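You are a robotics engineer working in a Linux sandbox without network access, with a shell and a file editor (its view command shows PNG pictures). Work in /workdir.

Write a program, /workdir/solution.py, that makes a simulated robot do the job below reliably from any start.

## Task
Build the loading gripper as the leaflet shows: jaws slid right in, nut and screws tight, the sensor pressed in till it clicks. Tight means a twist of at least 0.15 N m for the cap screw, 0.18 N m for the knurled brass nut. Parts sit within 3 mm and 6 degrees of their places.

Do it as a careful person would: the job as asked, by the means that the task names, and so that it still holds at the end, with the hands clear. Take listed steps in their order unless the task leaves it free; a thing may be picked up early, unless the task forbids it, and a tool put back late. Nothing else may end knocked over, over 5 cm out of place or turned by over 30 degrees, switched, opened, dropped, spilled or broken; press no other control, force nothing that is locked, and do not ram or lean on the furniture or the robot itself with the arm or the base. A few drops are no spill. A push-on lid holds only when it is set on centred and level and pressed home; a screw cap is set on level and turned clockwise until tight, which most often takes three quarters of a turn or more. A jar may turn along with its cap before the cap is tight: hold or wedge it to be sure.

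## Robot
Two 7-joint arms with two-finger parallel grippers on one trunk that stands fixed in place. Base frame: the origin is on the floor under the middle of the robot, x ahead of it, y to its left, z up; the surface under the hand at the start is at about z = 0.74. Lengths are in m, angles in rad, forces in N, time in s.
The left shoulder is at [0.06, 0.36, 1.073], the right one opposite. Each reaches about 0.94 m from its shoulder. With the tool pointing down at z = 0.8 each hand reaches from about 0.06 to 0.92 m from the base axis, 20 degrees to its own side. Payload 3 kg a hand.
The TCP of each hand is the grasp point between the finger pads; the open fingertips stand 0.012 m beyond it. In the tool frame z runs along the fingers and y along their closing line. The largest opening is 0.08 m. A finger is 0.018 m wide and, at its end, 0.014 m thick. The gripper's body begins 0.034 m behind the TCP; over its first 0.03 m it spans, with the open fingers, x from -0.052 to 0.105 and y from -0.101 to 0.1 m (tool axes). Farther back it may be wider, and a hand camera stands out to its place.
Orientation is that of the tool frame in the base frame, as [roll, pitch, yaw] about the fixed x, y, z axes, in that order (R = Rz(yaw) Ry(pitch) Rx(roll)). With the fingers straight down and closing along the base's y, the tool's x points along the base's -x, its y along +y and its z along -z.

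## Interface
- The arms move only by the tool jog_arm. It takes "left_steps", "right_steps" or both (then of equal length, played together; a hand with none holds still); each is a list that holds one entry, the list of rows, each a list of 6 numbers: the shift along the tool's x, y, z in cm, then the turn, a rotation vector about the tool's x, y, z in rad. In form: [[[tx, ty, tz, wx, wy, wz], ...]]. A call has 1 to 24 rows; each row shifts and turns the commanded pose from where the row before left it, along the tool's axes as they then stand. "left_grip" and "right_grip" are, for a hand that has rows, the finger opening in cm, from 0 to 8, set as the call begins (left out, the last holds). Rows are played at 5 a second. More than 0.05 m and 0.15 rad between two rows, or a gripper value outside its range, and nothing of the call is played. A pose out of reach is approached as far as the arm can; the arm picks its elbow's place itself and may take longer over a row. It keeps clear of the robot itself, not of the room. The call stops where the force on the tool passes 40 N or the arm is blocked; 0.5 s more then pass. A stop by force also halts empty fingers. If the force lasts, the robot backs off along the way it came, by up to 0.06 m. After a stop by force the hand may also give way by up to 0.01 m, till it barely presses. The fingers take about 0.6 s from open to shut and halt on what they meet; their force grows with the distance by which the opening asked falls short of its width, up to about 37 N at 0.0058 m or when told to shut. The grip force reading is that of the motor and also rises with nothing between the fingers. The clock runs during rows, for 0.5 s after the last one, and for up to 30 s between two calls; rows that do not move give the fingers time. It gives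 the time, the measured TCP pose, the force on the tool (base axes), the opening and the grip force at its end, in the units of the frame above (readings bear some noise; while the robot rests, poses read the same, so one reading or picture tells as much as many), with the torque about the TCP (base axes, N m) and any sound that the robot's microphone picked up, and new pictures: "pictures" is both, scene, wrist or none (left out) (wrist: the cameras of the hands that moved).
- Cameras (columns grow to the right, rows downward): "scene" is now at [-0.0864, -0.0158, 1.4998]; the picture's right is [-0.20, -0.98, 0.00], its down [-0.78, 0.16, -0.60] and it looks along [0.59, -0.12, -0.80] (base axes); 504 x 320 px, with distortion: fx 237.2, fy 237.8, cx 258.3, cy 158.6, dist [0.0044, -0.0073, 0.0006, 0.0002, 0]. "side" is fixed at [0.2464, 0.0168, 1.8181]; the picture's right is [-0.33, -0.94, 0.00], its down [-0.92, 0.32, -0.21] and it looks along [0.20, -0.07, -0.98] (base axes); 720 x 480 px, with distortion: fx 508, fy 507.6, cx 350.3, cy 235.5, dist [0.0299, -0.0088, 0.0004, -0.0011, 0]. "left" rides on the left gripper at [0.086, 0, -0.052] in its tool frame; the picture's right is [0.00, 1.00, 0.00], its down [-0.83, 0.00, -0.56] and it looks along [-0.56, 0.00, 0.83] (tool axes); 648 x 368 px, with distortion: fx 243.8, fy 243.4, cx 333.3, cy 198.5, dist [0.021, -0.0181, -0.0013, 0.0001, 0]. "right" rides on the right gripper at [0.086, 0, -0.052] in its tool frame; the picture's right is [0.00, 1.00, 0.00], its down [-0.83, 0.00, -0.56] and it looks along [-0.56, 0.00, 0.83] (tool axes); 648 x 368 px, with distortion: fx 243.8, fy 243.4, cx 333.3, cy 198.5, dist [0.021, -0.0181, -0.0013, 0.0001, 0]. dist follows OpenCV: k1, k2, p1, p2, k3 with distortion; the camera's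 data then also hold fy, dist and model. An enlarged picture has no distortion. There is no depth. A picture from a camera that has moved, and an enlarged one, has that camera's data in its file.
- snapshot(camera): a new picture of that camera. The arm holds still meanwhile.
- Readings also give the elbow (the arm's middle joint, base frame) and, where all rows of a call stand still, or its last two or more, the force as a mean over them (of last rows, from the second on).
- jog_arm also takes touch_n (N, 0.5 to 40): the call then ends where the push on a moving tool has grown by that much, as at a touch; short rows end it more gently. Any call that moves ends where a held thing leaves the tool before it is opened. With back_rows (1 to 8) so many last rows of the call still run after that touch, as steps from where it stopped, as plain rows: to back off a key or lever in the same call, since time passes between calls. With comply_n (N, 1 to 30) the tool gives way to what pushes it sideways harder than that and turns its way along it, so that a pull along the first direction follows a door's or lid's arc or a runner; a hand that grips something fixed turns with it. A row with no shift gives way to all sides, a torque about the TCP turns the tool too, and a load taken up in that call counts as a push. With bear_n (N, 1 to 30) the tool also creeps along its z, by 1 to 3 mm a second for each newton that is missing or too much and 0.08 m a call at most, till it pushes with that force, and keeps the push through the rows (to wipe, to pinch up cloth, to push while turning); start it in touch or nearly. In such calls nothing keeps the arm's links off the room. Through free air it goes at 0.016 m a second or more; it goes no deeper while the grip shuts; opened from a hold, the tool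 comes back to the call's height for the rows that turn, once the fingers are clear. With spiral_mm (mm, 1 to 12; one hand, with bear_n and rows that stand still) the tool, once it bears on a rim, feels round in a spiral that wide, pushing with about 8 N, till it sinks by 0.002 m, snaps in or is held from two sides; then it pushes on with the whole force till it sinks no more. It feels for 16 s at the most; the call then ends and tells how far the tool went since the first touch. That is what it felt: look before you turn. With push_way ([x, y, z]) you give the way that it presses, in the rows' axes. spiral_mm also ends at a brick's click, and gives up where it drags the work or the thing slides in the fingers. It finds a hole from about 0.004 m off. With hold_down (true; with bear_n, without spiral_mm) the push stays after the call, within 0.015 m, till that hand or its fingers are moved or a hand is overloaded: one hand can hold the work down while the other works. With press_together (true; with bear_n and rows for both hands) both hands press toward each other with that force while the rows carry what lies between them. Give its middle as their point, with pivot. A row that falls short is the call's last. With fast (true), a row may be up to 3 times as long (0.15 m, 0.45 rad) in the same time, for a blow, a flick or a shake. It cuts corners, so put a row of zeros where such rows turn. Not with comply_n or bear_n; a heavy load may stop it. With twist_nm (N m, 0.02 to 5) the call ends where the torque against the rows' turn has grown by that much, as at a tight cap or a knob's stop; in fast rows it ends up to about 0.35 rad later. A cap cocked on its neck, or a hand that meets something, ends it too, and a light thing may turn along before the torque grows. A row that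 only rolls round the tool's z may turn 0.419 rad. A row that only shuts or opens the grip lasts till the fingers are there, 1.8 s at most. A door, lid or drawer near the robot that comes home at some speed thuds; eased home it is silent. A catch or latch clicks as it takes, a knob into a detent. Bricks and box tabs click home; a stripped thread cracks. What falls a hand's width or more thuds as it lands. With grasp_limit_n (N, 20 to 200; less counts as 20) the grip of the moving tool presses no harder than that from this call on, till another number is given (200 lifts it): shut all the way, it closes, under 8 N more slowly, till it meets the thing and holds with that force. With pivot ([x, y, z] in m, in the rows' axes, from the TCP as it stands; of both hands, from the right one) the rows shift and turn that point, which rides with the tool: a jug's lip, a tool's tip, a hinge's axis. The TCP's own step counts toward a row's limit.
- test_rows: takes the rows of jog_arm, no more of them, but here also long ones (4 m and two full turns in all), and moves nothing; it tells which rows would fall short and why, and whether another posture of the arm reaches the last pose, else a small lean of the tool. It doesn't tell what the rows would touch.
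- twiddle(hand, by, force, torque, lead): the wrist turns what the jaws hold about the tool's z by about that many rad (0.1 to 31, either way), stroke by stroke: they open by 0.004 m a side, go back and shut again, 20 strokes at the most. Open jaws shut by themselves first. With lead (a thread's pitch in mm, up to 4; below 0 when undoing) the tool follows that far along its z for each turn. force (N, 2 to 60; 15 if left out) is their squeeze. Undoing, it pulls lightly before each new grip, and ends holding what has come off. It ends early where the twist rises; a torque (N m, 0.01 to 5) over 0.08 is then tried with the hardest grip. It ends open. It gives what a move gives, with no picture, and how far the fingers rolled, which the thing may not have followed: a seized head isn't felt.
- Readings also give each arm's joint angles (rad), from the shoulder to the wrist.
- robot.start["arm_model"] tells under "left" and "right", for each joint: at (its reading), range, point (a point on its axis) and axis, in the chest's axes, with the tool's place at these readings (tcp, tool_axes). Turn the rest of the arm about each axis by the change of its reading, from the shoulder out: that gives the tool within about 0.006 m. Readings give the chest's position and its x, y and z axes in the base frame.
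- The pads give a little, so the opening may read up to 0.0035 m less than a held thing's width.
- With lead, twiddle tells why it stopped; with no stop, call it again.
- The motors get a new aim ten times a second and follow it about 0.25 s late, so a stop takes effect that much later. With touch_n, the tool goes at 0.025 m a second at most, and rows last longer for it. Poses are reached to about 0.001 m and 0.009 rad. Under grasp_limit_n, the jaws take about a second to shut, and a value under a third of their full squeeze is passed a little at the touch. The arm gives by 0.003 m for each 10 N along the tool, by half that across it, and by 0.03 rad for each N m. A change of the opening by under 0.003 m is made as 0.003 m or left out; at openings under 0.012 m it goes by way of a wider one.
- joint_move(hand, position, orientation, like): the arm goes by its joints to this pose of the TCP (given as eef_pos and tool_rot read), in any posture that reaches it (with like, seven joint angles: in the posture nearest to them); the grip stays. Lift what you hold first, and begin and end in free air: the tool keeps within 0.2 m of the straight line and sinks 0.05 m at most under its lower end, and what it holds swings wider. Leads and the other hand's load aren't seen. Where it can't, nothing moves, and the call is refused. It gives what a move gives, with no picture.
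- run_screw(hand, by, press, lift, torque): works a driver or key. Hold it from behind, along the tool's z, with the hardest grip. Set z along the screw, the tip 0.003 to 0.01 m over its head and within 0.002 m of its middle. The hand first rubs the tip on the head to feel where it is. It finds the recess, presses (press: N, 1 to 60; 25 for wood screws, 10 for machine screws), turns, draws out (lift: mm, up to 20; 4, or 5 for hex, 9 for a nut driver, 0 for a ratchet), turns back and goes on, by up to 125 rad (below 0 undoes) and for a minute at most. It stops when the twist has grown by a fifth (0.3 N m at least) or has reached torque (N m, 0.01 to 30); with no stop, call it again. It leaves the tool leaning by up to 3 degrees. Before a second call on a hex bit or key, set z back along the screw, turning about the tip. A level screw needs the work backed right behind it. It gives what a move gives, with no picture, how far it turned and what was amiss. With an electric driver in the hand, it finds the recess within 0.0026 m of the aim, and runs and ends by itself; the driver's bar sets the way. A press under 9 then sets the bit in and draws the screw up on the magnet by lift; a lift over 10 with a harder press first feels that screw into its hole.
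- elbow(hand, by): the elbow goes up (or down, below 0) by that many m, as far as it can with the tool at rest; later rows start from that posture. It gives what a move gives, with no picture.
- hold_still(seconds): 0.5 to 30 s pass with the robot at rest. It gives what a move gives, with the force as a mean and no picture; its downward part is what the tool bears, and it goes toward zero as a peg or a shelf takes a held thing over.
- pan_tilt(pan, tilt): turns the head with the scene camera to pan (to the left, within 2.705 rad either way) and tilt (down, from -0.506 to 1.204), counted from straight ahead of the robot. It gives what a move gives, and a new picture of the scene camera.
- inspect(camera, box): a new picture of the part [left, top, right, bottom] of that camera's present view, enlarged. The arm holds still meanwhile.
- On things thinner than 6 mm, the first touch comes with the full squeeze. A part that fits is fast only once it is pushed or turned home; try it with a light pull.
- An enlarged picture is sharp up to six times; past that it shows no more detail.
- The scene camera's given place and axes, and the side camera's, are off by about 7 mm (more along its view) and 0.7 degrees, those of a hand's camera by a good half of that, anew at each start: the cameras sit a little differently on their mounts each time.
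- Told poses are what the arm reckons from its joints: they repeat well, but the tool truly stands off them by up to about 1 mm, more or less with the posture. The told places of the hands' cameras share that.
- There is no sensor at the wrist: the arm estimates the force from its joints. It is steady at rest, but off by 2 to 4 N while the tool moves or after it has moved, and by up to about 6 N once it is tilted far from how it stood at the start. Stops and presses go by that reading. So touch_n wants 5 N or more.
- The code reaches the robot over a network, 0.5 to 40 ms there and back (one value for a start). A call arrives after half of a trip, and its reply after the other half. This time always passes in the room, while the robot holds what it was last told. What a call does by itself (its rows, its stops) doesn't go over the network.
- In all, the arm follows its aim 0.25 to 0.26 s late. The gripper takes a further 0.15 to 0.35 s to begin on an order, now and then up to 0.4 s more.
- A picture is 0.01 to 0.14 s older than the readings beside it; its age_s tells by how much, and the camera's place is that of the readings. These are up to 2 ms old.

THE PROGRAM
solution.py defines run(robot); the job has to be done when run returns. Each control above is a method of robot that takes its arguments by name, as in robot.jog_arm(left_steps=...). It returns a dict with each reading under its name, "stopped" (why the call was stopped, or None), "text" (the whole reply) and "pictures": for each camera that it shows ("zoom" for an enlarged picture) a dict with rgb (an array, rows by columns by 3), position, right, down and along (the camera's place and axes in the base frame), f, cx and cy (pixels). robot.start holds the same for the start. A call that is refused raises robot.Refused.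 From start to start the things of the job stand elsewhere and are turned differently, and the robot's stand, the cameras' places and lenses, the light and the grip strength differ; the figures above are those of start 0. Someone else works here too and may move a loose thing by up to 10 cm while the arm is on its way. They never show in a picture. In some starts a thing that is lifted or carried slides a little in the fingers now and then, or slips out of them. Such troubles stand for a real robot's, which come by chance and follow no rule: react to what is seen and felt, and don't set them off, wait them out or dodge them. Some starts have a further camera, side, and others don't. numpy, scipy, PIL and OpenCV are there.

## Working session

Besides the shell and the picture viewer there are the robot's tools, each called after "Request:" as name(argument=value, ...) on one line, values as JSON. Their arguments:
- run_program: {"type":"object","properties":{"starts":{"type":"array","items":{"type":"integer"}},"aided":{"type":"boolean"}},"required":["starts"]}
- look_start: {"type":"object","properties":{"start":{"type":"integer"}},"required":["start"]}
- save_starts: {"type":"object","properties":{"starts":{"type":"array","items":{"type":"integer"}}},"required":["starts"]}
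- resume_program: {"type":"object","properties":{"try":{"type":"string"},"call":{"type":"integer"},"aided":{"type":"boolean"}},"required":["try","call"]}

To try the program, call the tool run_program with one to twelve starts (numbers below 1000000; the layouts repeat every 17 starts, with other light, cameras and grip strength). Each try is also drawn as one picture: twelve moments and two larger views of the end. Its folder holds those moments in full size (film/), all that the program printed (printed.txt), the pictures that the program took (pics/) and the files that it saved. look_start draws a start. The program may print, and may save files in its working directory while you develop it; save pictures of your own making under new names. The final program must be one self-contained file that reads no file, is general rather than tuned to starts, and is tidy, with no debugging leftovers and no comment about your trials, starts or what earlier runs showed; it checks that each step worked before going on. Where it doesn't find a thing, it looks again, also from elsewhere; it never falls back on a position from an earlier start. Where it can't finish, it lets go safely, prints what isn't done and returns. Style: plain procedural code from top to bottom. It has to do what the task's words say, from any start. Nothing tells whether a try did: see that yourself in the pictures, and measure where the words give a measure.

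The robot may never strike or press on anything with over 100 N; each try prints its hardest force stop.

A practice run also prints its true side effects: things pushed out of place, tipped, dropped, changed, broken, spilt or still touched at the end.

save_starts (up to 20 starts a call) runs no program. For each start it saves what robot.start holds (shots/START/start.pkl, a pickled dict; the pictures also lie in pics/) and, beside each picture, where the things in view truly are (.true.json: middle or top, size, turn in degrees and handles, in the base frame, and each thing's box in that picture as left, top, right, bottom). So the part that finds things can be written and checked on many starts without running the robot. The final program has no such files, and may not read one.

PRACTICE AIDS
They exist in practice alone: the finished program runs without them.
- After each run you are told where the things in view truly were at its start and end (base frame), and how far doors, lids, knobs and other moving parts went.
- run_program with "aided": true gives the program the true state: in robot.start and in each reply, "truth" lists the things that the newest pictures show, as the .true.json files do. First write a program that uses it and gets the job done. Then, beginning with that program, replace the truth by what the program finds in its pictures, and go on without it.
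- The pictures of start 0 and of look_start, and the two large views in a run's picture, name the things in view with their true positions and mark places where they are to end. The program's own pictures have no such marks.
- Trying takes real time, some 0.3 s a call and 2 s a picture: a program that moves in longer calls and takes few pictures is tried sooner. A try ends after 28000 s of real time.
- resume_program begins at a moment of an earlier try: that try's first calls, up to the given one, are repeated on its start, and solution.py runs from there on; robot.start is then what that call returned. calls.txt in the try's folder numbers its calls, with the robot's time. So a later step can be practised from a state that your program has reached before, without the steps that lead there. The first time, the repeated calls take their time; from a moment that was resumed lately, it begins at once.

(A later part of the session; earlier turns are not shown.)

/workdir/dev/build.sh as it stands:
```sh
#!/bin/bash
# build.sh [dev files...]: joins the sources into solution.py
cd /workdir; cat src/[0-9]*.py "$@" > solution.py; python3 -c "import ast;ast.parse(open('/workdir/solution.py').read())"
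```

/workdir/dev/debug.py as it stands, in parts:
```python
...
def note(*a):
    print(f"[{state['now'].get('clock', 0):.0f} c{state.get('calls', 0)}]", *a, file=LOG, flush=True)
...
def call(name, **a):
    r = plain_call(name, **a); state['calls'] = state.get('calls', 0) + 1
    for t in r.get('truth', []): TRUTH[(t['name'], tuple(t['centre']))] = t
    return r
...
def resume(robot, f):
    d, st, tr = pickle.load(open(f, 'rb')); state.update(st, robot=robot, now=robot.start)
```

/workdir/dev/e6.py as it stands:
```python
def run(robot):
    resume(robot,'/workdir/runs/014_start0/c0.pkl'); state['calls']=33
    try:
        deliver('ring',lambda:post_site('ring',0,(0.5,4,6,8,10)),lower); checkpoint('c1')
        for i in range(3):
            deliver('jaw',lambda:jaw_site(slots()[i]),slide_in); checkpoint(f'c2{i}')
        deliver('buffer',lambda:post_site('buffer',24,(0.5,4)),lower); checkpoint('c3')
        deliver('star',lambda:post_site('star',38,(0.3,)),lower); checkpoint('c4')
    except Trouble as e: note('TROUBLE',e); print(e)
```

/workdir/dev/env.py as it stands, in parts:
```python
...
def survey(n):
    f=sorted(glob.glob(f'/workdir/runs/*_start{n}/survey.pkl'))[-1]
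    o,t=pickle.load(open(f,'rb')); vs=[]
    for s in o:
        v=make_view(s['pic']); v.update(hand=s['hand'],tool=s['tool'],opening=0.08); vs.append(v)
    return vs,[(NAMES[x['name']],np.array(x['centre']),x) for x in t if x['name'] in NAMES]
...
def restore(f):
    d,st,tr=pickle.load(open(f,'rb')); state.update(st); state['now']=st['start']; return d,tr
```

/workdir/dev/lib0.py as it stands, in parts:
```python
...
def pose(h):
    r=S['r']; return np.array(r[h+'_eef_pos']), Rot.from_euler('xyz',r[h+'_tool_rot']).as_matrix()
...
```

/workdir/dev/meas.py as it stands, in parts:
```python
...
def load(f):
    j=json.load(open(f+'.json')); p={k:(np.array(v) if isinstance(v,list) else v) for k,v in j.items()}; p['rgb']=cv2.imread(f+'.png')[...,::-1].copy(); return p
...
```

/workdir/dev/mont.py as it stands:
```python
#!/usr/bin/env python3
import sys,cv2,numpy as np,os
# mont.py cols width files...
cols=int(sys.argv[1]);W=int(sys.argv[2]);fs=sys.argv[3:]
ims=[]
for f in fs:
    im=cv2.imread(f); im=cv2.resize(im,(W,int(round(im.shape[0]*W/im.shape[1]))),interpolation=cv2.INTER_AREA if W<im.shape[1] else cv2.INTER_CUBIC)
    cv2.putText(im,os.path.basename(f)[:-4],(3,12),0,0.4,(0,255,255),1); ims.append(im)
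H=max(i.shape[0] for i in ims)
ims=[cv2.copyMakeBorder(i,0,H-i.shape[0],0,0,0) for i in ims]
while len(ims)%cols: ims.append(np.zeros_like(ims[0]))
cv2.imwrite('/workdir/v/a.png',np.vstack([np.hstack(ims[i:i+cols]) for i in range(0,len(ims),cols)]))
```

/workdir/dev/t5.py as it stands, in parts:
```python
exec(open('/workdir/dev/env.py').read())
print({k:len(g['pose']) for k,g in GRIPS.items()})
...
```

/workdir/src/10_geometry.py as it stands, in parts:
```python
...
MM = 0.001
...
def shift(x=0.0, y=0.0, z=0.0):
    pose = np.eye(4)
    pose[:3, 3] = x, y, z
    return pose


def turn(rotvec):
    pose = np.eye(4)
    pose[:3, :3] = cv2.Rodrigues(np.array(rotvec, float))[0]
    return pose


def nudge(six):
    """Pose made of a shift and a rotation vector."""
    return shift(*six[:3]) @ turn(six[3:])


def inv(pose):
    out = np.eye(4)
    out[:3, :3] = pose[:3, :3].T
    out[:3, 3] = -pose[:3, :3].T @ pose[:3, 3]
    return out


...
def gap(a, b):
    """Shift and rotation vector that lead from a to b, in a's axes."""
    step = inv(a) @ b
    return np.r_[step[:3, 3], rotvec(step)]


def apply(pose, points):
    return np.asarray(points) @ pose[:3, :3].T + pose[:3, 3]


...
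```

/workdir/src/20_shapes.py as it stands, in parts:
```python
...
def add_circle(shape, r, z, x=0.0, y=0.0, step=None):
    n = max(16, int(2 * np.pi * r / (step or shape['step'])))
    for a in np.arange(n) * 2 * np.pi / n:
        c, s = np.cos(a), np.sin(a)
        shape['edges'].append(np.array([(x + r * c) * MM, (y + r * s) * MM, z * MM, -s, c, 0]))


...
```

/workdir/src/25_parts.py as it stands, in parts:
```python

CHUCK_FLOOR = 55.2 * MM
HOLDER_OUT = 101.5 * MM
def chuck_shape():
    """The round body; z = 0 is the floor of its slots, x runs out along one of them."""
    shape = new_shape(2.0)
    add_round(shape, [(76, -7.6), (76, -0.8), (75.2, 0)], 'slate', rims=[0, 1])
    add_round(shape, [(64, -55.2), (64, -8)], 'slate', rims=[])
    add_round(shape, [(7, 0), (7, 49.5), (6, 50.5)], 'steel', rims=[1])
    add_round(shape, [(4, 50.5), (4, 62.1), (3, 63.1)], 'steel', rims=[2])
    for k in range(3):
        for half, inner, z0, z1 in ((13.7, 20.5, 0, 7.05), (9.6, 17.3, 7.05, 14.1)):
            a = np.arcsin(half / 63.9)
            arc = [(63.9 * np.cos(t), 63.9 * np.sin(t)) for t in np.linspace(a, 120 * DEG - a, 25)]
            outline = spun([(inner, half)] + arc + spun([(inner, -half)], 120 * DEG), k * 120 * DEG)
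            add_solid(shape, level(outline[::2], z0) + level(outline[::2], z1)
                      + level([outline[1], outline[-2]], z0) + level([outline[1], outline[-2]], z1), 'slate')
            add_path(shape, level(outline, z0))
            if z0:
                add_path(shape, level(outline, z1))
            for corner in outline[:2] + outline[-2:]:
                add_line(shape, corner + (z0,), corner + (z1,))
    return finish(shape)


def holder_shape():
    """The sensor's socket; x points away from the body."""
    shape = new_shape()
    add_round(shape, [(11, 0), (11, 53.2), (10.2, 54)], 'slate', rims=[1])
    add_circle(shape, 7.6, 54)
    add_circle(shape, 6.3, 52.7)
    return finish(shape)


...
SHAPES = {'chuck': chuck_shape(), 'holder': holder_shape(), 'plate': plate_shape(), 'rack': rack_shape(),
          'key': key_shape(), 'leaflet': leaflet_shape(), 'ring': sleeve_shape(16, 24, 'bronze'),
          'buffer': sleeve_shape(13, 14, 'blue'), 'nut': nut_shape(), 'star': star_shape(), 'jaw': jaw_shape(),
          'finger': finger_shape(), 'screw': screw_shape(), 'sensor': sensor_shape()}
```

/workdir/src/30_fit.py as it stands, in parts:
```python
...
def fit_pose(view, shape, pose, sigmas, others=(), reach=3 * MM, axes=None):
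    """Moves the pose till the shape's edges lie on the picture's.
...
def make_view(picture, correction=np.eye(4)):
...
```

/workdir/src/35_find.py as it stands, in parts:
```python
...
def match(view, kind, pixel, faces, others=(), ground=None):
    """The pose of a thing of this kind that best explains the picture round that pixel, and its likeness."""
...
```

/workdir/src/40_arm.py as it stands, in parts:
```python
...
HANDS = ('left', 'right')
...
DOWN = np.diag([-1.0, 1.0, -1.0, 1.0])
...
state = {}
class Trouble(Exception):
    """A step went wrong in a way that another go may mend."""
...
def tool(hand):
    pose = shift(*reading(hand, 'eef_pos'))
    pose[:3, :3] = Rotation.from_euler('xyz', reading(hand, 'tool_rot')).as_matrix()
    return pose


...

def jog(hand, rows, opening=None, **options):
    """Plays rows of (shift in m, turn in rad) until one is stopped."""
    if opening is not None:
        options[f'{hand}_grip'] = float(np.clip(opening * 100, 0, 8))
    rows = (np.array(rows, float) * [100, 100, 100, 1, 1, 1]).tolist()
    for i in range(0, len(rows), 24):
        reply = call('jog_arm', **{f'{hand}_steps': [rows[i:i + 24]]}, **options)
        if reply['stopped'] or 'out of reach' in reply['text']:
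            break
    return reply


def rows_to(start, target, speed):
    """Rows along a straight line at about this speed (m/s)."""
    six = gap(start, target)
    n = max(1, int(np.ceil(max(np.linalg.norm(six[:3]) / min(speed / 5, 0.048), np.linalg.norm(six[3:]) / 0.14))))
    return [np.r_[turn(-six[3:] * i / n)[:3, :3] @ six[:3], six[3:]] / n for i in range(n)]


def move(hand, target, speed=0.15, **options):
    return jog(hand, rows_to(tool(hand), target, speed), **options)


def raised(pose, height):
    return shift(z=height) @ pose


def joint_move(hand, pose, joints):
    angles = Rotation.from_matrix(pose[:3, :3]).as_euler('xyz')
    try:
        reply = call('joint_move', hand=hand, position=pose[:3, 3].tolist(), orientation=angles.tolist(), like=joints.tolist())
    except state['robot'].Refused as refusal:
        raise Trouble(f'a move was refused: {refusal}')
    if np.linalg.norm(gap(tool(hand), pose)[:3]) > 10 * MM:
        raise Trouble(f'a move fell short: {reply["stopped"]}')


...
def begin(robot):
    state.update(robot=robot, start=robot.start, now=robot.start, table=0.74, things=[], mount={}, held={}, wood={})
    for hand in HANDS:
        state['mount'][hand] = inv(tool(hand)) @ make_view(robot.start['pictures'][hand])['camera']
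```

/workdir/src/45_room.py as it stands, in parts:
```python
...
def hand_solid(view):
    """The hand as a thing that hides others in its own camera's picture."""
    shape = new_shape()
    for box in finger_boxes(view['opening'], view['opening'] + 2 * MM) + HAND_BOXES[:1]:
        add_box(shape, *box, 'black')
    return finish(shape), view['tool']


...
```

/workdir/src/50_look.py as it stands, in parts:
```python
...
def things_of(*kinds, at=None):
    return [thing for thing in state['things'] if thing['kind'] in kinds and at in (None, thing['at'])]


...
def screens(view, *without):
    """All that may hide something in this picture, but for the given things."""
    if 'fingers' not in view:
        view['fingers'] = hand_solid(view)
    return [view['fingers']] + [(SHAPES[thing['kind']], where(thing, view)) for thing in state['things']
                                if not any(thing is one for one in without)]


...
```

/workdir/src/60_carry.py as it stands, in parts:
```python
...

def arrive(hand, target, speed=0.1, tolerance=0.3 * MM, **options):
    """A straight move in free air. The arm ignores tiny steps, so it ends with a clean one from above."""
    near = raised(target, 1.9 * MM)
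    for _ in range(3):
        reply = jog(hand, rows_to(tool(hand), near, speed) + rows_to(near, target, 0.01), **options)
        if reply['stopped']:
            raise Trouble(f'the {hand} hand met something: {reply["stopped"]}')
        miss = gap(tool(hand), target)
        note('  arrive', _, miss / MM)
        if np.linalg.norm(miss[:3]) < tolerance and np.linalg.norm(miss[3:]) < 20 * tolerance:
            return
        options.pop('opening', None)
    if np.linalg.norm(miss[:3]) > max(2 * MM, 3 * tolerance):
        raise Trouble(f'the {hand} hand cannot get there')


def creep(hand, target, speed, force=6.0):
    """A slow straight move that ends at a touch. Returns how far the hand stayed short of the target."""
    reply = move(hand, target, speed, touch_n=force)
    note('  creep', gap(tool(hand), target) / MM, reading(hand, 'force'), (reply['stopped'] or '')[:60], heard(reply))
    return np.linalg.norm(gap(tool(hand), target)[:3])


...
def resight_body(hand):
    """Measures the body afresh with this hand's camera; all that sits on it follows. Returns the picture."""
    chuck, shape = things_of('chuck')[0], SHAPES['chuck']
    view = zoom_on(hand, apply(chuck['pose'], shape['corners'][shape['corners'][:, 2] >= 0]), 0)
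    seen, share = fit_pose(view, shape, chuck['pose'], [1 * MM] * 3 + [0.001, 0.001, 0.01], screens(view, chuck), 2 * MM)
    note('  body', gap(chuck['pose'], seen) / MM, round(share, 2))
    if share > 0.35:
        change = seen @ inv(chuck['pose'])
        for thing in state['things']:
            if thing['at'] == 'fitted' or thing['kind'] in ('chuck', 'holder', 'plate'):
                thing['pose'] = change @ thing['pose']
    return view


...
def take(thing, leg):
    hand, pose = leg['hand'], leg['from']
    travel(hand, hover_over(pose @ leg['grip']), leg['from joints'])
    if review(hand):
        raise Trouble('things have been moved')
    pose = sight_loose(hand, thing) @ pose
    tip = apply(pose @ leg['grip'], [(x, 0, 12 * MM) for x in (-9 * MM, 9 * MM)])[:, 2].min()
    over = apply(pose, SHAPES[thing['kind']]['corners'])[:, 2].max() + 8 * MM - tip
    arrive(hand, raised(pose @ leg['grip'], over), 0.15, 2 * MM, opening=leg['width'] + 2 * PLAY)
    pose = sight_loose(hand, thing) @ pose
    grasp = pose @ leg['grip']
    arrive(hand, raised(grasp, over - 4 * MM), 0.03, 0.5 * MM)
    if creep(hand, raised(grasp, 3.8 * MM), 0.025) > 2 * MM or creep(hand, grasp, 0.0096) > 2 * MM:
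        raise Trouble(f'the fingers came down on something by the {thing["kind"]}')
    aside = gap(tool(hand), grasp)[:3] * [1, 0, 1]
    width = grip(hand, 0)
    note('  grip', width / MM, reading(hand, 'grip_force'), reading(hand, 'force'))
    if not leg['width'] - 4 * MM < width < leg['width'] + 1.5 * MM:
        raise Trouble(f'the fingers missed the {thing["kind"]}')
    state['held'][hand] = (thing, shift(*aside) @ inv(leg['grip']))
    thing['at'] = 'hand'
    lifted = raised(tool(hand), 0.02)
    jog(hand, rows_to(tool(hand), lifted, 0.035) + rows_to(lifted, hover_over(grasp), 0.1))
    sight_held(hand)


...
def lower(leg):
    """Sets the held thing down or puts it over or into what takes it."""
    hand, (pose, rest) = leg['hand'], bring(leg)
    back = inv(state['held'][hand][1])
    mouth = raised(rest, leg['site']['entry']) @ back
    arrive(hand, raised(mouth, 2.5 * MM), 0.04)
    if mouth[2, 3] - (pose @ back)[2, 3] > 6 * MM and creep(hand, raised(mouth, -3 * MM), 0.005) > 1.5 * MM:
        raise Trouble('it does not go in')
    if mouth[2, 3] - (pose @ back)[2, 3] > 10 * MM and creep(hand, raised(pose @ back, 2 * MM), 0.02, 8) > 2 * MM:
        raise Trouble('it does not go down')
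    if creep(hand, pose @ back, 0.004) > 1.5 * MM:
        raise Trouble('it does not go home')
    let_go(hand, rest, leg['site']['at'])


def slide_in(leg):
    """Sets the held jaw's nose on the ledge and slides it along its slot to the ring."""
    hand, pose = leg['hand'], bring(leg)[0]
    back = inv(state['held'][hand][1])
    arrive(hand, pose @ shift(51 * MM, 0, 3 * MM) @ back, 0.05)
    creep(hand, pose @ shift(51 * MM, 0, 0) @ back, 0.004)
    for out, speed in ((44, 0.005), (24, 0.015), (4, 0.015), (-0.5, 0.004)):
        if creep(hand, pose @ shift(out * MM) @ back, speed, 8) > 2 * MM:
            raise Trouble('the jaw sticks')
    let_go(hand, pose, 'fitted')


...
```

```bash
cd /workdir; cat > /tmp/q.py <<'EOF'
exec(open('/workdir/dev/env.py').read())
(views,close),tr=restore('runs/014_start0/survey.pkl')
for h in HANDS:
    vs=[v for v in views+close if v['hand']==h]; m0=inv(vs[0]['tool'])@vs[0]['told']
    for v in vs: print(h,(gap(m0,inv(v['tool'])@v['told'])/MM).round(2), (v['tool'][:3,3]/MM).round(1))
import re
P=shift(0.58,-0.12,0.92)@turn(Z*0.7)@turn(Y*0.4)@DOWN; z=0;x=0
for l in open('runs/017_start0/log.txt').readlines()[43:]:
    tag=l.split('] ')[1].split('[')[0].strip().replace('t z','z'); e=np.array(l.split('[')[2].split(']')[0].split(),float)
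    m=re.match(r'([zx])(-?\d+)(x(\d+))?$',tag)
    if m:
        d=int(m[2])*int(m[4] or 1)
        if m[1]=='z': z+=d
        else: x+=d
    a=P@shift(x*MM,0,z*MM); me=apply(a,e[:3]*MM)/MM; print(tag,(a[:3,3]/MM).round(1),me.round(1),(me-(a[:3,3]/MM).round()).round(1))
EOF
python3 /tmp/q.py; cat runs/016_start0/pics/$(ls runs/016_start0/pics | grep json | tail -1)
```

```text
left [0. 0. 0. 0. 0. 0.] [ 660.4  249.8 1109.6]
left [ 0.1  -0.17  0.09  1.07 -1.52  0.91] [ 469.6  249.8 1110.5]
left [-0.12  0.17  0.35 -0.27 -0.96  1.85] [559.3 -70.2 935.3]
left [-0.45 -0.71 -0.03  0.46 -1.49 -0.13] [527.7 -45.2 996. ]
left [-0.27 -0.85 -0.5  -0.38 -1.73  1.22] [559.7 -69.7 916.1]
left [-1.53 -0.8  -0.55  0.44 -1.9   0.46] [559.2 -70.  935.4]
left [-1.64 -0.29  0.05  0.32 -0.74  1.13] [519.6 -39.3 945.8]
right [0. 0. 0. 0. 0. 0.] [ 470.  -250.9 1110.5]
right [-0.03  0.27 -0.39  1.28  1.06 -0.3 ] [ 659.9 -250.7 1109.8]
right [ 0.03 -0.   -0.26  0.51  0.08  0.84] [ 599.2   -0.3 1109.9]
right [ 0.11  0.53  0.26  1.11  0.03 -0.06] [557.4 -72.3 933.4]
right [ 0.48 -0.2  -0.21  0.48 -1.03  0.77] [521.9 -90.6 993.2]
right [ 0.61 -0.71 -0.52 -0.74 -0.51 -0.39] [557.9 -72.3 913.1]
right [ 1.61  0.   -0.52  0.99 -0.18 -0.23] [557.8 -72.3 932.7]
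right [ 1.5   0.6   0.17  0.84 -1.02  0.83] [513.3 -96.  943.3]
still10 [ 580. -120.  920.] [ 580.2 -119.7  919.8] [ 0.2  0.3 -0.2]
z1 [ 579.7 -120.3  919.1] [ 580.3 -119.8  918.5] [ 0.3  0.2 -0.5]
z1 [ 579.4 -120.5  918.2] [ 580.  -120.9  918.5] [1.  0.1 0.5]
z-1 [ 579.7 -120.3  919.1] [ 580.  -120.8  918.6] [ 0.  -0.8 -0.4]
z-1 [ 580. -120.  920.] [ 580.  -119.6  919.8] [-0.   0.4 -0.2]
z2 [ 579.4 -120.5  918.2] [ 580.1 -120.2  917.8] [ 1.1  0.8 -0.2]
z2 [ 578.8 -121.   916.3] [ 578.5 -121.   916.7] [-0.5 -0.   0.7]
z-2 [ 579.4 -120.5  918.2] [ 579.3 -120.6  918.4] [0.3 0.4 0.4]
z-2 [ 580. -120.  920.] [ 580.3 -120.   920. ] [ 0.3 -0.   0. ]
z4 [ 578.8 -121.   916.3] [ 579.1 -120.7  916.3] [0.1 0.3 0.3]
z4 [ 577.6 -122.   912.6] [ 577.6 -121.7  912.9] [-0.4  0.3 -0.1]
z-4 [ 578.8 -121.   916.3] [ 579.2 -121.   916.3] [0.2 0.  0.3]
z-4 [ 580. -120.  920.] [ 580.2 -120.   920.1] [0.2 0.  0.1]
z8 [ 577.6 -122.   912.6] [ 577.8 -121.5  912.7] [-0.2  0.5 -0.3]
z8 [ 575.2 -124.   905.3] [ 575.9 -123.5  905. ] [0.9 0.5 0. ]
z-8 [ 577.6 -122.   912.6] [ 578.  -122.3  912.3] [-0.  -0.3 -0.7]
z-8 [ 580. -120.  920.] [ 579.9 -119.9  920.2] [-0.1  0.1  0.2]
z1x10 [ 577.  -122.5  910.8] [ 577.1 -122.6  911.3] [0.1 0.4 0.3]
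still [ 577.  -122.5  910.8] [ 577.  -122.4  911.2] [0.  0.6 0.2]
z-1x10 [ 580. -120.  920.] [ 579.8 -119.6  920.2] [-0.2  0.4  0.2]
z2x10 [ 574.  -125.   901.6] [ 574.  -124.5  901.6] [ 0.   0.5 -0.4]
z-2x10 [ 580. -120.  920.] [ 580.5 -119.8  920.1] [0.5 0.2 0.1]
z1x10 [ 577.  -122.5  910.8] [ 577.5 -122.8  911.2] [0.5 0.2 0.2]
z-1x10 [ 580. -120.  920.] [ 579.9 -119.4  920. ] [-0.1  0.6 -0. ]
updown [ 580. -120.  920.] [ 580.2 -119.6  920.2] [0.2 0.4 0.2]
updown0 [ 580. -120.  920.] [ 580.3 -119.9  920.1] [0.3 0.1 0.1]
hop [ 580. -120.  920.] [ 580.1 -119.9  920.1] [0.1 0.1 0.1]
hop [ 580. -120.  920.] [ 580.2 -119.8  920.4] [0.2 0.2 0.4]
hop [ 580. -120.  920.] [ 580.2 -119.9  919.8] [ 0.2  0.1 -0.2]
hop [ 580. -120.  920.] [ 580.4 -120.1  919.9] [ 0.4 -0.1 -0.1]
wiggle [ 580. -120.  920.] [ 580.2 -119.8  920. ] [ 0.2  0.2 -0. ]
wiggle [ 580. -120.  920.] [ 580.  -119.4  919.9] [-0.   0.6 -0.1]
wiggle [ 580. -120.  920.] [ 579.8 -119.9  920.1] [-0.2  0.1  0.1]
x2x5 [ 573.  -125.9  923.9] [ 573.6 -125.9  924. ] [0.6 0.1 0. ]
x2x5 [ 565.9 -131.9  927.8] [ 566.3 -131.4  927.5] [ 0.3  0.6 -0.5]
x2x5 [ 558.9 -137.8  931.7] [ 558.9 -137.6  931.5] [-0.1  0.4 -0.5]
hold [ 558.9 -137.8  931.7] [ 559.  -137.8  931.3] [-0.   0.2 -0.7]
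{"position": [0.624, 0.0408, 0.9554], "right": [0.8668, -0.4986, -0.0016], "down": [-0.4115, -0.7171, 0.5626], "along": [-0.2817, -0.487, -0.8267], "f": 589.9, "cx": 333.2, "cy": 9.5, "age_s": 0.136}
```

```bash
cd /workdir; cat > /tmp/q.py <<'EOF'
exec(open('/workdir/dev/env.py').read())
def prep(v):
    w=make_view(dict(rgb=v['rgb'],right=X,down=Y,along=Z,position=Z,f=v['f'],cx=0,cy=0)); w.update(v); return w
for f in ('runs/014_start0','runs/013_start8'):
  (views,close),tr=restore(f+'/survey.pkl'); chuck=things_of('chuck')[0]; shape=SHAPES['chuck']
  for h in HANDS:
    vs=[v for v in views+close if v['hand']==h]
    A=np.vstack([np.c_[v['tool'][:3,:3],np.eye(3)[:,:2]] for v in vs]); b=np.concatenate([v['told'][:3,3]-v['tool'][:3,3] for v in vs])
    x=np.linalg.lstsq(A,b,rcond=None)[0]; print(h,'mount,offset',x/MM,'res',((b-A@x)/MM).reshape(-1,3).std(0))
    data=[]
    for v in close:
        if v['hand']==h:
            v=prep(v); o=screens(v,chuck); seen=fit_pose(v,shape,chuck['pose'],[3*MM]*3+[.01]*3,o,2*MM)[0]; data.append((v,inv(v['camera'])@seen@shift(z=15*MM)))
    for key in ('tool','told'):
        body=chuck['pose']; m=state['mount'][h] if key=='tool' else inv(data[0][0]['told'])@data[0][0]['camera']
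        def misses(x): return np.concatenate([gap(body@nudge(x[:6])@shift(z=15*MM),v[key]@m@nudge(x[6:])@seen)/([.2*MM]*3+[.002]*3) for v,seen in data]+[x/[.02,.02,.0007,.004,.004,.05,.004,.004,.004,.01,.01,.01]])
        x=least_squares(misses,np.zeros(12),x_scale=1e-3).x
        print('  ',key,(body@nudge(x[:6]))[:3,3]/MM,misses(x)[:-12].reshape(-1,6).std(0)*[.2,.2,.2,2,2,2])
EOF
python3 /tmp/q.py; grep -o '"gripper body[^}]*}' shots/8/*.true.json | head -2; python3 -c "
import json,glob
print([ (t['name'],t['centre']) for t in json.load(open(sorted(glob.glob('/workdir/shots/8/**/*side*.true.json',recursive=True))[0]))][:30])" 2>&1 | cut -c1-900
```

```text
left mount,offset [ 86.334   0.02  -51.983   0.176   0.837] res [0.091 0.125 0.082]
   tool [559.47  -70.931 796.543] [0.192 0.183 0.112 0.798 1.004 0.973]
   told [559.654 -69.972 796.284] [0.237 0.155 0.068 0.66  1.047 1.378]
right mount,offset [ 86.544  -0.065 -51.692  -0.231  -0.805] res [0.108 0.11  0.163]
   tool [559.592 -69.81  795.795] [0.152 0.037 0.231 1.533 1.091 0.572]
   told [559.4   -70.58  795.613] [0.165 0.106 0.241 1.624 1.238 1.076]
left mount,offset [ 86.408  -0.036 -52.047  -0.055   0.824] res [0.151 0.161 0.165]
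   tool [710.388  80.229 796.187] [0.109 0.048 0.098 1.089 0.545 1.118]
   told [710.196  80.756 795.731] [0.122 0.098 0.114 1.111 0.48  0.433]
right mount,offset [ 86.332  -0.048 -51.592   0.018  -0.846] res [0.159 0.087 0.168]
   tool [710.13   80.108 796.016] [0.032 0.053 0.097 1.119 0.854 0.956]
   told [710.197  79.144 796.013] [0.006 0.008 0.027 0.76  0.627 0.916]
Traceback (most recent call last):
  File "<string>", line 3, in <module>
    print([ (t['name'],t['centre']) for t in json.load(open(sorted(glob.glob('/workdir/shots/8/**/*side*.true.json',recursive=True))[0]))][:30])
             ~^^^^^^^^
TypeError: string indices must be integers, not 'str'grep: shots/8/*.true.json: No such file or directory
```

```bash
cd /workdir; python3 - <<'EOF'
def sub(f, a, b, n=1):
    s=open(f).read(); assert a in s, (f,a); open(f,'w').write(s.replace(a,b,n))
f='src/40_arm.py'
s=open(f).read()
i=s.index('def jog('); j=s.index('def rows_to')
s=s[:i]+'''def jog(hand, rows, opening=None, **options):
    """Plays rows of (shift in m, turn in rad) until one is stopped, and keeps track of the commanded pose."""
    if opening is not None:
        options[f'{hand}_grip'] = float(np.clip(opening * 100, 0, 8))
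    pivot = shift(*options.get('pivot', (0, 0, 0)))
    for row in rows:
        state['aim'][hand] = state['aim'][hand] @ pivot @ nudge(row) @ inv(pivot)
    rows = (np.array(rows, float) * [100, 100, 100, 1, 1, 1]).tolist()
    for i in range(0, len(rows), 24):
        reply = call('jog_arm', **{f'{hand}_steps': [rows[i:i + 24]]}, **options)
        cut = reply['stopped'] or 'out of reach' in reply['text']
        if cut or 'bear_n' in options or 'comply_n' in options:
            state['aim'][hand] = tool(hand)
        if cut:
            break
    return reply


'''+s[j:]
s=s.replace("rows_to(tool(hand), target, speed), **options)","rows_to(state['aim'][hand], target, speed), **options)")
s=s.replace("""    if np.linalg.norm(gap(tool(hand), pose)[:3]) > 10 * MM:
""","""    state['aim'][hand] = pose
    if np.linalg.norm(gap(tool(hand), pose)[:3]) > 10 * MM:
        state['aim'][hand] = tool(hand)
""")
s=s.replace("mount={}, held={}, wood={})","mount={}, aim={}, held={}, wood={})")
s=s.replace("""    for hand in HANDS:
        state['mount']""","""    for hand in HANDS:
        state['aim'][hand] = tool(hand)
        state['mount']""")
open(f,'w').write(s)
f='src/60_carry.py'
s=open(f).read()
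i=s.index('def arrive'); j=s.index('def creep')
s=s[:i]+'''def arrive(hand, target, speed=0.1, **options):
    """A straight move in free air."""
    for _ in range(3):
        reply = move(hand, target, speed, **options)
        if reply['stopped']:
            raise Trouble(f'the {hand} hand met something: {reply["stopped"]}')
        miss = gap(tool(hand), target)
        note('  arrive', _, miss / MM)
        if np.linalg.norm(miss[:3]) < 1.1 * MM + speed / 100 and np.linalg.norm(miss[3:]) < 0.011:
            return
        state['aim'][hand] = tool(hand)
        options.pop('opening', None)
    if np.linalg.norm(miss[:3]) > 2.5 * MM:
        raise Trouble(f'the {hand} hand cannot get there')


'''+s[j:]
s=s.replace("over), 0.15, 2 * MM, opening","over), 0.15, opening")
s=s.replace("    arrive(hand, raised(grasp, over - 4 * MM), 0.03, 0.5 * MM)\n","    arrive(hand, raised(grasp, over - 4 * MM), 0.03)\n")
s=s.replace("raised(grasp, 3.8 * MM), 0.025) > 2 * MM or creep(hand, grasp, 0.0096)","raised(grasp, 3 * MM), 0.025) > 2 * MM or creep(hand, grasp, 0.005)")
s=s.replace("lifted = raised(tool(hand), 0.02)\n    jog(hand, rows_to(tool(hand), lifted","lifted = raised(grasp, 0.02)\n    jog(hand, rows_to(state['aim'][hand], lifted")
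s=s.replace("def creep(hand, target, speed, force=6.0)","def creep(hand, target, speed, force=8.0)")
s=s.replace("0.02, 8) > 2 * MM","0.02, 14) > 2 * MM")
s=s.replace("""    creep(hand, pose @ shift(51 * MM, 0, 0) @ back, 0.004)
    for out, speed in ((44, 0.005), (24, 0.015), (4, 0.015), (-0.5, 0.004)):
        if creep(hand, pose @ shift(out * MM) @ back, speed, 8) > 2 * MM:
            raise Trouble('the jaw sticks')
""","""    creep(hand, pose @ shift(51 * MM, 0, -0.3 * MM) @ back, 0.005)
    for out, speed in ((40, 0.007), (22, 0.02), (3, 0.02), (-1.5, 0.004)):
        if creep(hand, pose @ shift(out * MM, 0, -0.3 * MM) @ back, speed, 14) > 3 * MM:
            raise Trouble('the jaw sticks')
""")
s=s.replace("[1 * MM] * 3 + [0.001, 0.001, 0.01], screens(view, chuck)","[1 * MM, 1 * MM, 0.1 * MM, 0.001, 0.001, 0.01], screens(view, chuck)")
open(f,'w').write(s)
sub('src/25_parts.py','CHUCK_FLOOR = 55.2 * MM','CHUCK_FLOOR = 56 * MM')
sub('src/25_parts.py','(64, -55.2)','(64, -56)')
sub('src/25_parts.py',"""[(11, 0), (11, 53.2), (10.2, 54)], 'slate', rims=[1])
    add_circle(shape, 7.6, 54)
    add_circle(shape, 6.3, 52.7)""","""[(11, 0), (11, 54.2), (10.2, 55)], 'slate', rims=[1])
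    add_circle(shape, 7.6, 55)
    add_circle(shape, 6.3, 53.7)""")
sub('dev/debug.py',"state.update(st, robot=robot, now=robot.start)","state.update(st, robot=robot, now=robot.start); state.setdefault('aim', {h: tool(h) for h in HANDS})")
EOF
dev/build.sh dev/debug.py dev/e6.py
```

```text
(no output)
```

Request:
resume_program(try="014_start0", call=33)

```text
start 0: the program ran to its end; ended at 191 s after 118 calls; force stops 0; side effects: gripper buffer is still touched; picture: runs/018_start0/film.png
truly, at the start (base frame, m): base jaw middle [0.61, 0.056, 0.757], turned 103.0 degrees; gripper finger middle [0.346, 0.01, 0.765], turned -73.0 degrees; base jaw middle [0.527, 0.054, 0.757], turned 45.0 degrees; gripper finger middle [0.441, 0.242, 0.765], turned -120.0 degrees; base jaw middle [0.513, 0.163, 0.757], turned -36.0 degrees; gripper finger middle [0.522, 0.292, 0.765], turned -138.0 degrees; bronze ring middle [0.522, -0.184, 0.752], turned 47.0 degrees; blue buffer middle [0.384, 0.171, 0.747], turned -87.0 degrees; pusher star middle [0.42, -0.188, 0.747], turned -148.0 degrees; cap screw middle [0.588, -0.203, 0.745], turned 140.0 degrees; cap screw middle [0.414, -0.303, 0.745], turned 37.0 degrees; cap screw middle [0.562, -0.339, 0.745], turned 153.0 degrees; knurled brass nut middle [0.442, -0.463, 0.746], turned 117.0 degrees; green sensor middle [0.565, -0.5, 0.749], turned 10.0 degrees; cross-handled hex key middle [0.652, -0.345, 0.798], turned -83.0 degrees; screw rack middle [0.51, -0.34, 0.754], turned -90.0 degrees
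truly, at the end (base frame, m): base jaw middle [0.581, -0.034, 0.813], turned 60.0 degrees; gripper finger middle [0.346, 0.01, 0.765], turned -73.0 degrees; base jaw middle [0.518, -0.07, 0.813], turned -180.0 degrees; gripper finger middle [0.441, 0.242, 0.765], turned -120.0 degrees; base jaw middle [0.581, -0.106, 0.813], turned -60.0 degrees; gripper finger middle [0.522, 0.292, 0.765], turned -138.0 degrees; bronze ring middle [0.56, -0.07, 0.808], turned 176.0 degrees; blue buffer middle [0.56, -0.069, 0.85], turned -45.0 degrees; pusher star middle [0.42, -0.188, 0.747], turned -148.0 degrees; cap screw middle [0.588, -0.203, 0.745], turned 140.0 degrees; cap screw middle [0.414, -0.303, 0.745], turned 37.0 degrees; cap screw middle [0.562, -0.339, 0.745], turned 153.0 degrees; knurled brass nut middle [0.442, -0.463, 0.746], turned 117.0 degrees; green sensor middle [0.565, -0.5, 0.749], turned 10.0 degrees; leaflet middle [0.834, -0.066, 0.873], turned -86.0 degrees; cross-handled hex key middle [0.652, -0.345, 0.798], turned -83.0 degrees
it does not go down
```

```bash
cd /workdir; sed 's/  */ /g' runs/018_start0/log.txt | cut -c1-150
```

```text
[47 c33] plan ring left to fitted 3.01 0.84 2.18 tilts [30, 30] grip [-3.5 0. 23.062]
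[52 c36] sight ring [-0.356 -1.972 0.02 -0.844 1.43 0. ] 0.95
[54 c37] arrive 0 [-0.269 -0.374 0.182 1.274 0.78 0.868]
[54 c38] sight ring [ 0.096 0.042 0.72 -0.116 1.398 0. ] 0.96
[54 c39] arrive 0 [ 0.02 0.277 -0.717 0.788 0.512 -0.568]
[56 c40] creep [ 0.136 0.395 -0.595 0.788 0.512 -0.568] [0.9 0.2 2.6] 
[57 c41] creep [ 0.189 0.233 -0.45 0.788 0.512 -0.568] [ 1.5 -0.1 2.4] 
[59 c42] grip 30.9 36.7 [ 1.5 -0.1 2.4]
[61 c44] held [ 0.326 -0.162 0.44 -1.707 0.37 -0.986] 0.95 0.95 30.9
[64 c46] body [ 0.116 0.074 0.005 -0.103 0.184 -0.143] 0.92
[64 c47] held [-0.047 -0.034 -0.011 1.173 -0.051 0.677] 0.93 0.93 30.9
[66 c48] arrive 0 [-0.278 -0.422 0.286 -0.345 -0.681 -1.277]
[68 c49] creep [-0.032 -0.23 -0.034 -1.347 -1.675 0.457] [1.1 0.3 1.8] 
[70 c50] creep [ 0.079 -0.164 0.84 -1.347 -1.675 0.457] [ 1.9 0.7 -0.9] 
[72 c51] creep [-0.098 0.01 0.621 -1.347 -1.675 0.457] [ 2.4 1.2 -0.9] 
[75 c55] body [ 0.552 -0.163 -0.426 0.661 0.38 -1.386] 0.91
[75 c56] fitted ring [-0.423 0.302 0.405 -0.185 3.428 -0.063] 0.98
[75 c56] CHECKPOINT c1
[75 c56] plan jaw left to fitted 1.35 1.08 0.27 tilts [0, 0] grip [ 0. 0. 28.]
[78 c59] sight jaw [-2.316 -0.063 -0.127 -7.478 7.427 -0.749] 0.82
[80 c60] arrive 0 [ 0.34 -0.656 0.626 -2.573 -1.978 0.47 ]
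[80 c61] sight jaw [-0.09 -0.526 1.479 0.558 2.881 -2.012] 0.9
[80 c62] arrive 0 [ 0.123 0.339 0.348 -2.018 -6.856 2.476]
[82 c63] creep [ 0.293 0.07 0.3 -0.007 2.141 2.528] [0.6 0.4 0.4] 
[83 c64] creep [ 0.339 -0.124 0.299 -0.01 0.141 2.515] [-0.1 -0.4 0.6] 
[84 c65] grip 17.7 37.2 [ 0.4 -0.4 0.3]
[87 c67] held [ 0.507 -0.249 1.019 7.451 4.656 2.784] 0.88 0.88 17.7
[88 c69] body [-1.372 -0.329 0.313 -1.2 1.034 -0.204] 0.89
[88 c70] held [-0.052 0.036 0.01 -6.996 -0.199 -0.805] 0.86 0.86 17.7
[91 c71] arrive 0 [ 0.284 -0.518 0.066 1.203 -4.65 -1.516]
[92 c72] creep [ 0.138 -0.554 0.667 0.018 -4.651 -1.513] [ 2.2 1.2 -0.1] 
[94 c73] creep [-0.238 0.203 0.833 0.018 -4.651 -1.513] [0. 4. 0.6] 
[96 c74] creep [-0.042 0.254 0.775 0.024 -5.651 -0.513] [-1.5 4.1 0.5] 
[97 c75] creep [ 0.394 0.048 1.114 0.033 -5.652 1.487] [-2.2 5.1 1.3] 
[99 c76] creep [-2.136 0.05 1. -1.968 -7.651 1.494] [-1.2 6.7 1.8] 
[103 c80] body [ 1.251 0.619 -0.495 0.094 -1.19 0.993] 0.91
[103 c81] fitted jaw [-0.161 -0.518 0.728 -1.398 -2.424 0.319] 0.9
[103 c81] CHECKPOINT c20
[103 c81] plan jaw left to fitted 3.12 1.71 1.42 tilts [45, 45] grip [14.121 0. 30.485]
[107 c84] sight jaw [ 1.704 -0.235 0.224 6.114 -1.294 13.145] 0.65
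[109 c85] arrive 0 [-0.017 -0.349 0.367 1.116 0.624 -2.554]
[109 c86] sight jaw [-0.606 0.224 0.69 0.851 -1.111 -1.28 ] 0.7
[110 c87] arrive 0 [-0.16 0.466 -0.487 -1.81 1.498 -0.816]
[111 c88] creep [ 0.207 -0.032 0.246 0.19 1.499 -0.814] [ 0.1 0.1 -0.1] 
[112 c89] creep [ 0.349 -0.171 0.104 -1.81 1.498 -0.816] [ 0.6 0.7 -0.8] 
[113 c90] grip 17.9 37.0 [ 0.2 0.9 -0.5]
[116 c92] held [ -0.201 -0.174 0.003 -3.985 -10.573 -3.676] 0.79 0.79 17.9
[121 c95] body [ 0.265 -0.498 0.191 0.395 -0.202 0.271] 0.99
[121 c96] held [-0.157 0.052 0.1 -1.883 0.231 -4.091] 0.82 0.82 17.9
[124 c97] arrive 0 [-0.094 0.093 -0.129 -2.928 2.275 -2.702]
[125 c98] creep [-0.664 0.104 0.006 -2.928 2.275 -2.702] [0.6 0.7 0.1] 
[127 c99] creep [ 1.518 -0.591 2.209 2.64 12.3 -1.41 ] [-5.5 0.9 -1.4] 
[129 c100] creep [-0.701 -0.222 1.451 -0.778 5.316 0.073] [-3. 0.1 3.5] 
[130 c101] creep [-1.22 -0.381 1.534 3.084 2.336 2.221] [-0.7 -0.1 2.7] 
[132 c102] creep [-0.164 -0.077 2.182 3.085 3.336 2.213] [-2.5 0.1 3.9] 
[137 c106] body [-0.221 -0.032 0.098 0.023 -0.45 0.51 ] 0.98
[137 c107] fitted jaw [-0.217 -0.316 1.235 0.464 3.2 -2.466] 0.91
[137 c107] CHECKPOINT c21
[137 c107] plan jaw left to fitted 0.35 0.17 0.18 tilts [0, 0] grip [ 0. 0. 28.]
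[140 c110] sight jaw [ 1.696 -0.708 0.264 2.555 -3.34 0.559] 0.83
[142 c111] arrive 0 [ 0.688 -0.228 0.745 -0.399 -3.857 0.119]
[142 c112] sight jaw [-0.005 0.069 0.733 -2.191 -1.753 -2.125] 0.9
[142 c113] arrive 0 [ 0.105 -0.128 0.212 1.788 -5.609 2.249]
[144 c114] creep [ 0.127 -0.267 -0.072 1.788 -5.609 2.249] [1.5 0.4 1. ] 
[145 c115] creep [ 0.127 -0.267 0.028 1.788 -5.609 2.249] [ 1.8 -0.5 0.5] 
[146 c116] grip 17.7 36.7 [ 3.1 -0.7 0. ]
[149 c118] held [ 0.059 -0.25 0.762 -3.233 -1.62 4.211] 0.86 0.86 17.7
[152 c121] body [-0.537 0.522 -0.031 0.268 0.192 2.465] 0.94
[152 c122] held [ 0.08 0.01 -0.057 0.05 1.297 -0.584] 0.86 0.86 17.7
[154 c123] arrive 0 [-0.595 0.192 0.313 2.342 5.301 -0.632]
[156 c124] creep [-0.329 -0.468 0.513 2.342 4.301 -0.629] [-0.4 0. 1.4] 
[158 c125] creep [ 0.048 0.323 0.81 2.342 4.301 -0.629] [ 0.5 -0.6 -1.1] 
[159 c126] creep [-0.232 0.38 1.312 2.342 5.301 -0.632] [ 0.8 -1. 1.5] 
[161 c127] creep [-0.034 0.137 1.212 2.342 5.301 -0.632] [ 0.9 -0.2 1.1] 
[163 c128] creep [ 1.282 0.263 1.2 1.341 9.301 -0.652] [ 4. -4.9 -0.8] 
[166 c132] body [ 0.663 0.064 -0.258 0.363 -0.307 -3.536] 0.96
[166 c133] fitted jaw [ 0.23 -0.452 0.767 -0.187 -1.411 3.451] 0.94
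[166 c133] CHECKPOINT c22
[166 c133] plan buffer right to fitted 1.15 0.39 0.76 tilts [0, 0] grip [ 0. 0. 13.]
[174 c137] sight buffer [-0.246 1.457 -0.028 0.698 0.216 0. ] 0.93
[176 c138] arrive 0 [-0.213 -0.374 0.012 -0.195 -1.479 1.772]
[176 c139] sight buffer [-0.01 0.019 0.551 1.475 1.307 0. ] 0.89
[177 c140] arrive 0 [-0.298 -0.086 -0.04 -1.959 -0.599 1.771]
[178 c141] creep [-0.325 0.01 0.176 -1.959 -0.599 1.771] [-1.7 -0.1 -0.5] 
[180 c142] creep [-0.439 -0.332 0.277 -1.958 1.401 1.774] [-0.8 0.4 -1. ] 
[181 c143] grip 24.400000000000002 37.0 [-0.8 0.3 -1. ]
[183 c145] held [-0.316 -0.238 3.201 -1.927 -0.046 -0. ] 0.31 0.89 24.400000000000002
[186 c147] body [ 0.413 -0.202 0.343 0.185 -0.352 5.354] 0.87
[186 c148] held [ 0.094 0.009 -0.104 0.331 0.534 -0.001] 0.86 0.86 24.400000000000002
[188 c149] arrive 0 [ 0.8 0.131 -0.214 1.784 2.389 -4.01 ]
[189 c150] creep [ 0.579 0.142 1.087 1.784 2.389 -4.01 ] [-1.9 -0.6 1.1] 
[191 c151] creep [ 0.8 0.104 16.488 1.788 0.389 -4.011] [-0.8 -1.1 -0.8] stopped in row 4 (right hand): the force on the tool changed 
[191 c151] TROUBLE it does not go down
```

```bash
cd /workdir; cat >> dev/env.py <<'EOF'
def prep(v):
    w=make_view(dict(rgb=v['rgb'],right=X,down=Y,along=Z,position=Z,f=v['f'],cx=0,cy=0)); w.update(v); return w
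def shot(f):
    v,kind,pose,things,held=pickle.load(open(f,'rb')); v=prep(v)
    near=min([t for t in things if t[0]==kind],key=lambda t:np.linalg.norm((t[1]-pose)[:3,3])+(t[2]!='hand')*(v['hand'] in held and held[v['hand']][0]==kind))
    others=[hand_solid(v)]+[(SHAPES[k],p if a!='hand' else v['tool']@held[v['hand']][1]) for k,p,a in things if p is not near[1] and (a!='hand' or v['hand'] in held)]
    return v,kind,pose,others,near[2]
EOF
cat > /tmp/q.py <<'EOF'
exec(open('/workdir/dev/env.py').read())
for f in sorted(glob.glob('runs/018_start0/s*.pkl')):
    v,kind,pose,others,at=shot(f)
    p=fit_pose(v,SHAPES[kind],pose,[.01]*3+[.003,.003,.1],others,1*MM)[0]
    print(f[-8:-4],kind,at,'dist',round(np.linalg.norm(v['camera'][:3,3]-p[:3,3])/MM),(p[:3,3]/MM).round(1),'tool',(v['tool'][:3,3]/MM).round(1))
EOF
python3 /tmp/q.py; dev/mont.py 3 520 runs/018_start0/s0{139,145,148,067,081,133}.jpg
```

```text
0036 ring table dist 286 [ 520.9 -185.   740.5] tool [ 518.4 -185.1  930.4]
0038 ring table dist 145 [ 521.1 -184.9  741. ] tool [ 518.4 -187.3  787.2]
0044 ring hand dist 123 [ 520.9 -184.   907. ] tool [ 517.9 -186.4  929.8]
0047 ring hand dist 123 [559.3 -70.4 892.2] tool [563.1 -71.3 915. ]
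0056 ring fitted dist 230 [560.2 -70.7 796.2] tool [565.8 -71.1 930. ]
0059 jaw table dist 262 [609.6  54.7 739.7] tool [608.7  56.6 930. ]
0061 jaw table dist 140 [610.   54.9 741.3] tool [610.   54.8 794.4]
0067 jaw hand dist 122 [609.2  55.6 901.7] tool [609.6  54.9 931. ]
0070 jaw hand dist 122 [581.2 -33.5 874.5] tool [580.9 -34.3 903.8]
0081 jaw fitted dist 209 [581.  -34.4 796.3] tool [581.4 -35.9 930.3]
0084 jaw table dist 293 [527.3  53.1 739.7] tool [536.9  61.7 930.4]
0086 jaw table dist 158 [526.6  52.8 741.4] tool [537.4  63.3 797.3]
0092 jaw hand dist 132 [526.3  53.7 899.3] tool [536.3  63.4 929.9]
0096 jaw hand dist 133 [518.  -70.1 875.1] tool [504.  -70.  905.8]
0107 jaw fitted dist 235 [518.3 -70.1 797.2] tool [503.5 -70.4 930.2]
0110 jaw table dist 261 [513.  161.9 740.3] tool [511.9 163.9 930.2]
0112 jaw table dist 140 [513. 162. 741.] tool [513.5 161.7 795.1]
0118 jaw hand dist 122 [512.3 161.6 901.2] tool [512.5 161.8 930. ]
0122 jaw hand dist 122 [ 580.4 -107.   875.1] tool [ 580.6 -107.2  903.8]
0133 jaw fitted dist 209 [ 580.2 -107.   796.4] tool [ 580.1 -106.5  930.4]
0137 buffer table dist 261 [382.9 170.9 739.8] tool [382.6 170.1 930. ]
0139 buffer table dist 125 [382.8 170.9 740.5] tool [382.5 171.2 774. ]
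0145 buffer hand dist 114 [383.7 170.4 913.6] tool [382.9 170.5 930.1]
0148 buffer hand dist 114 [560.5 -69.5 888.3] tool [560.  -70.  904.7]
```

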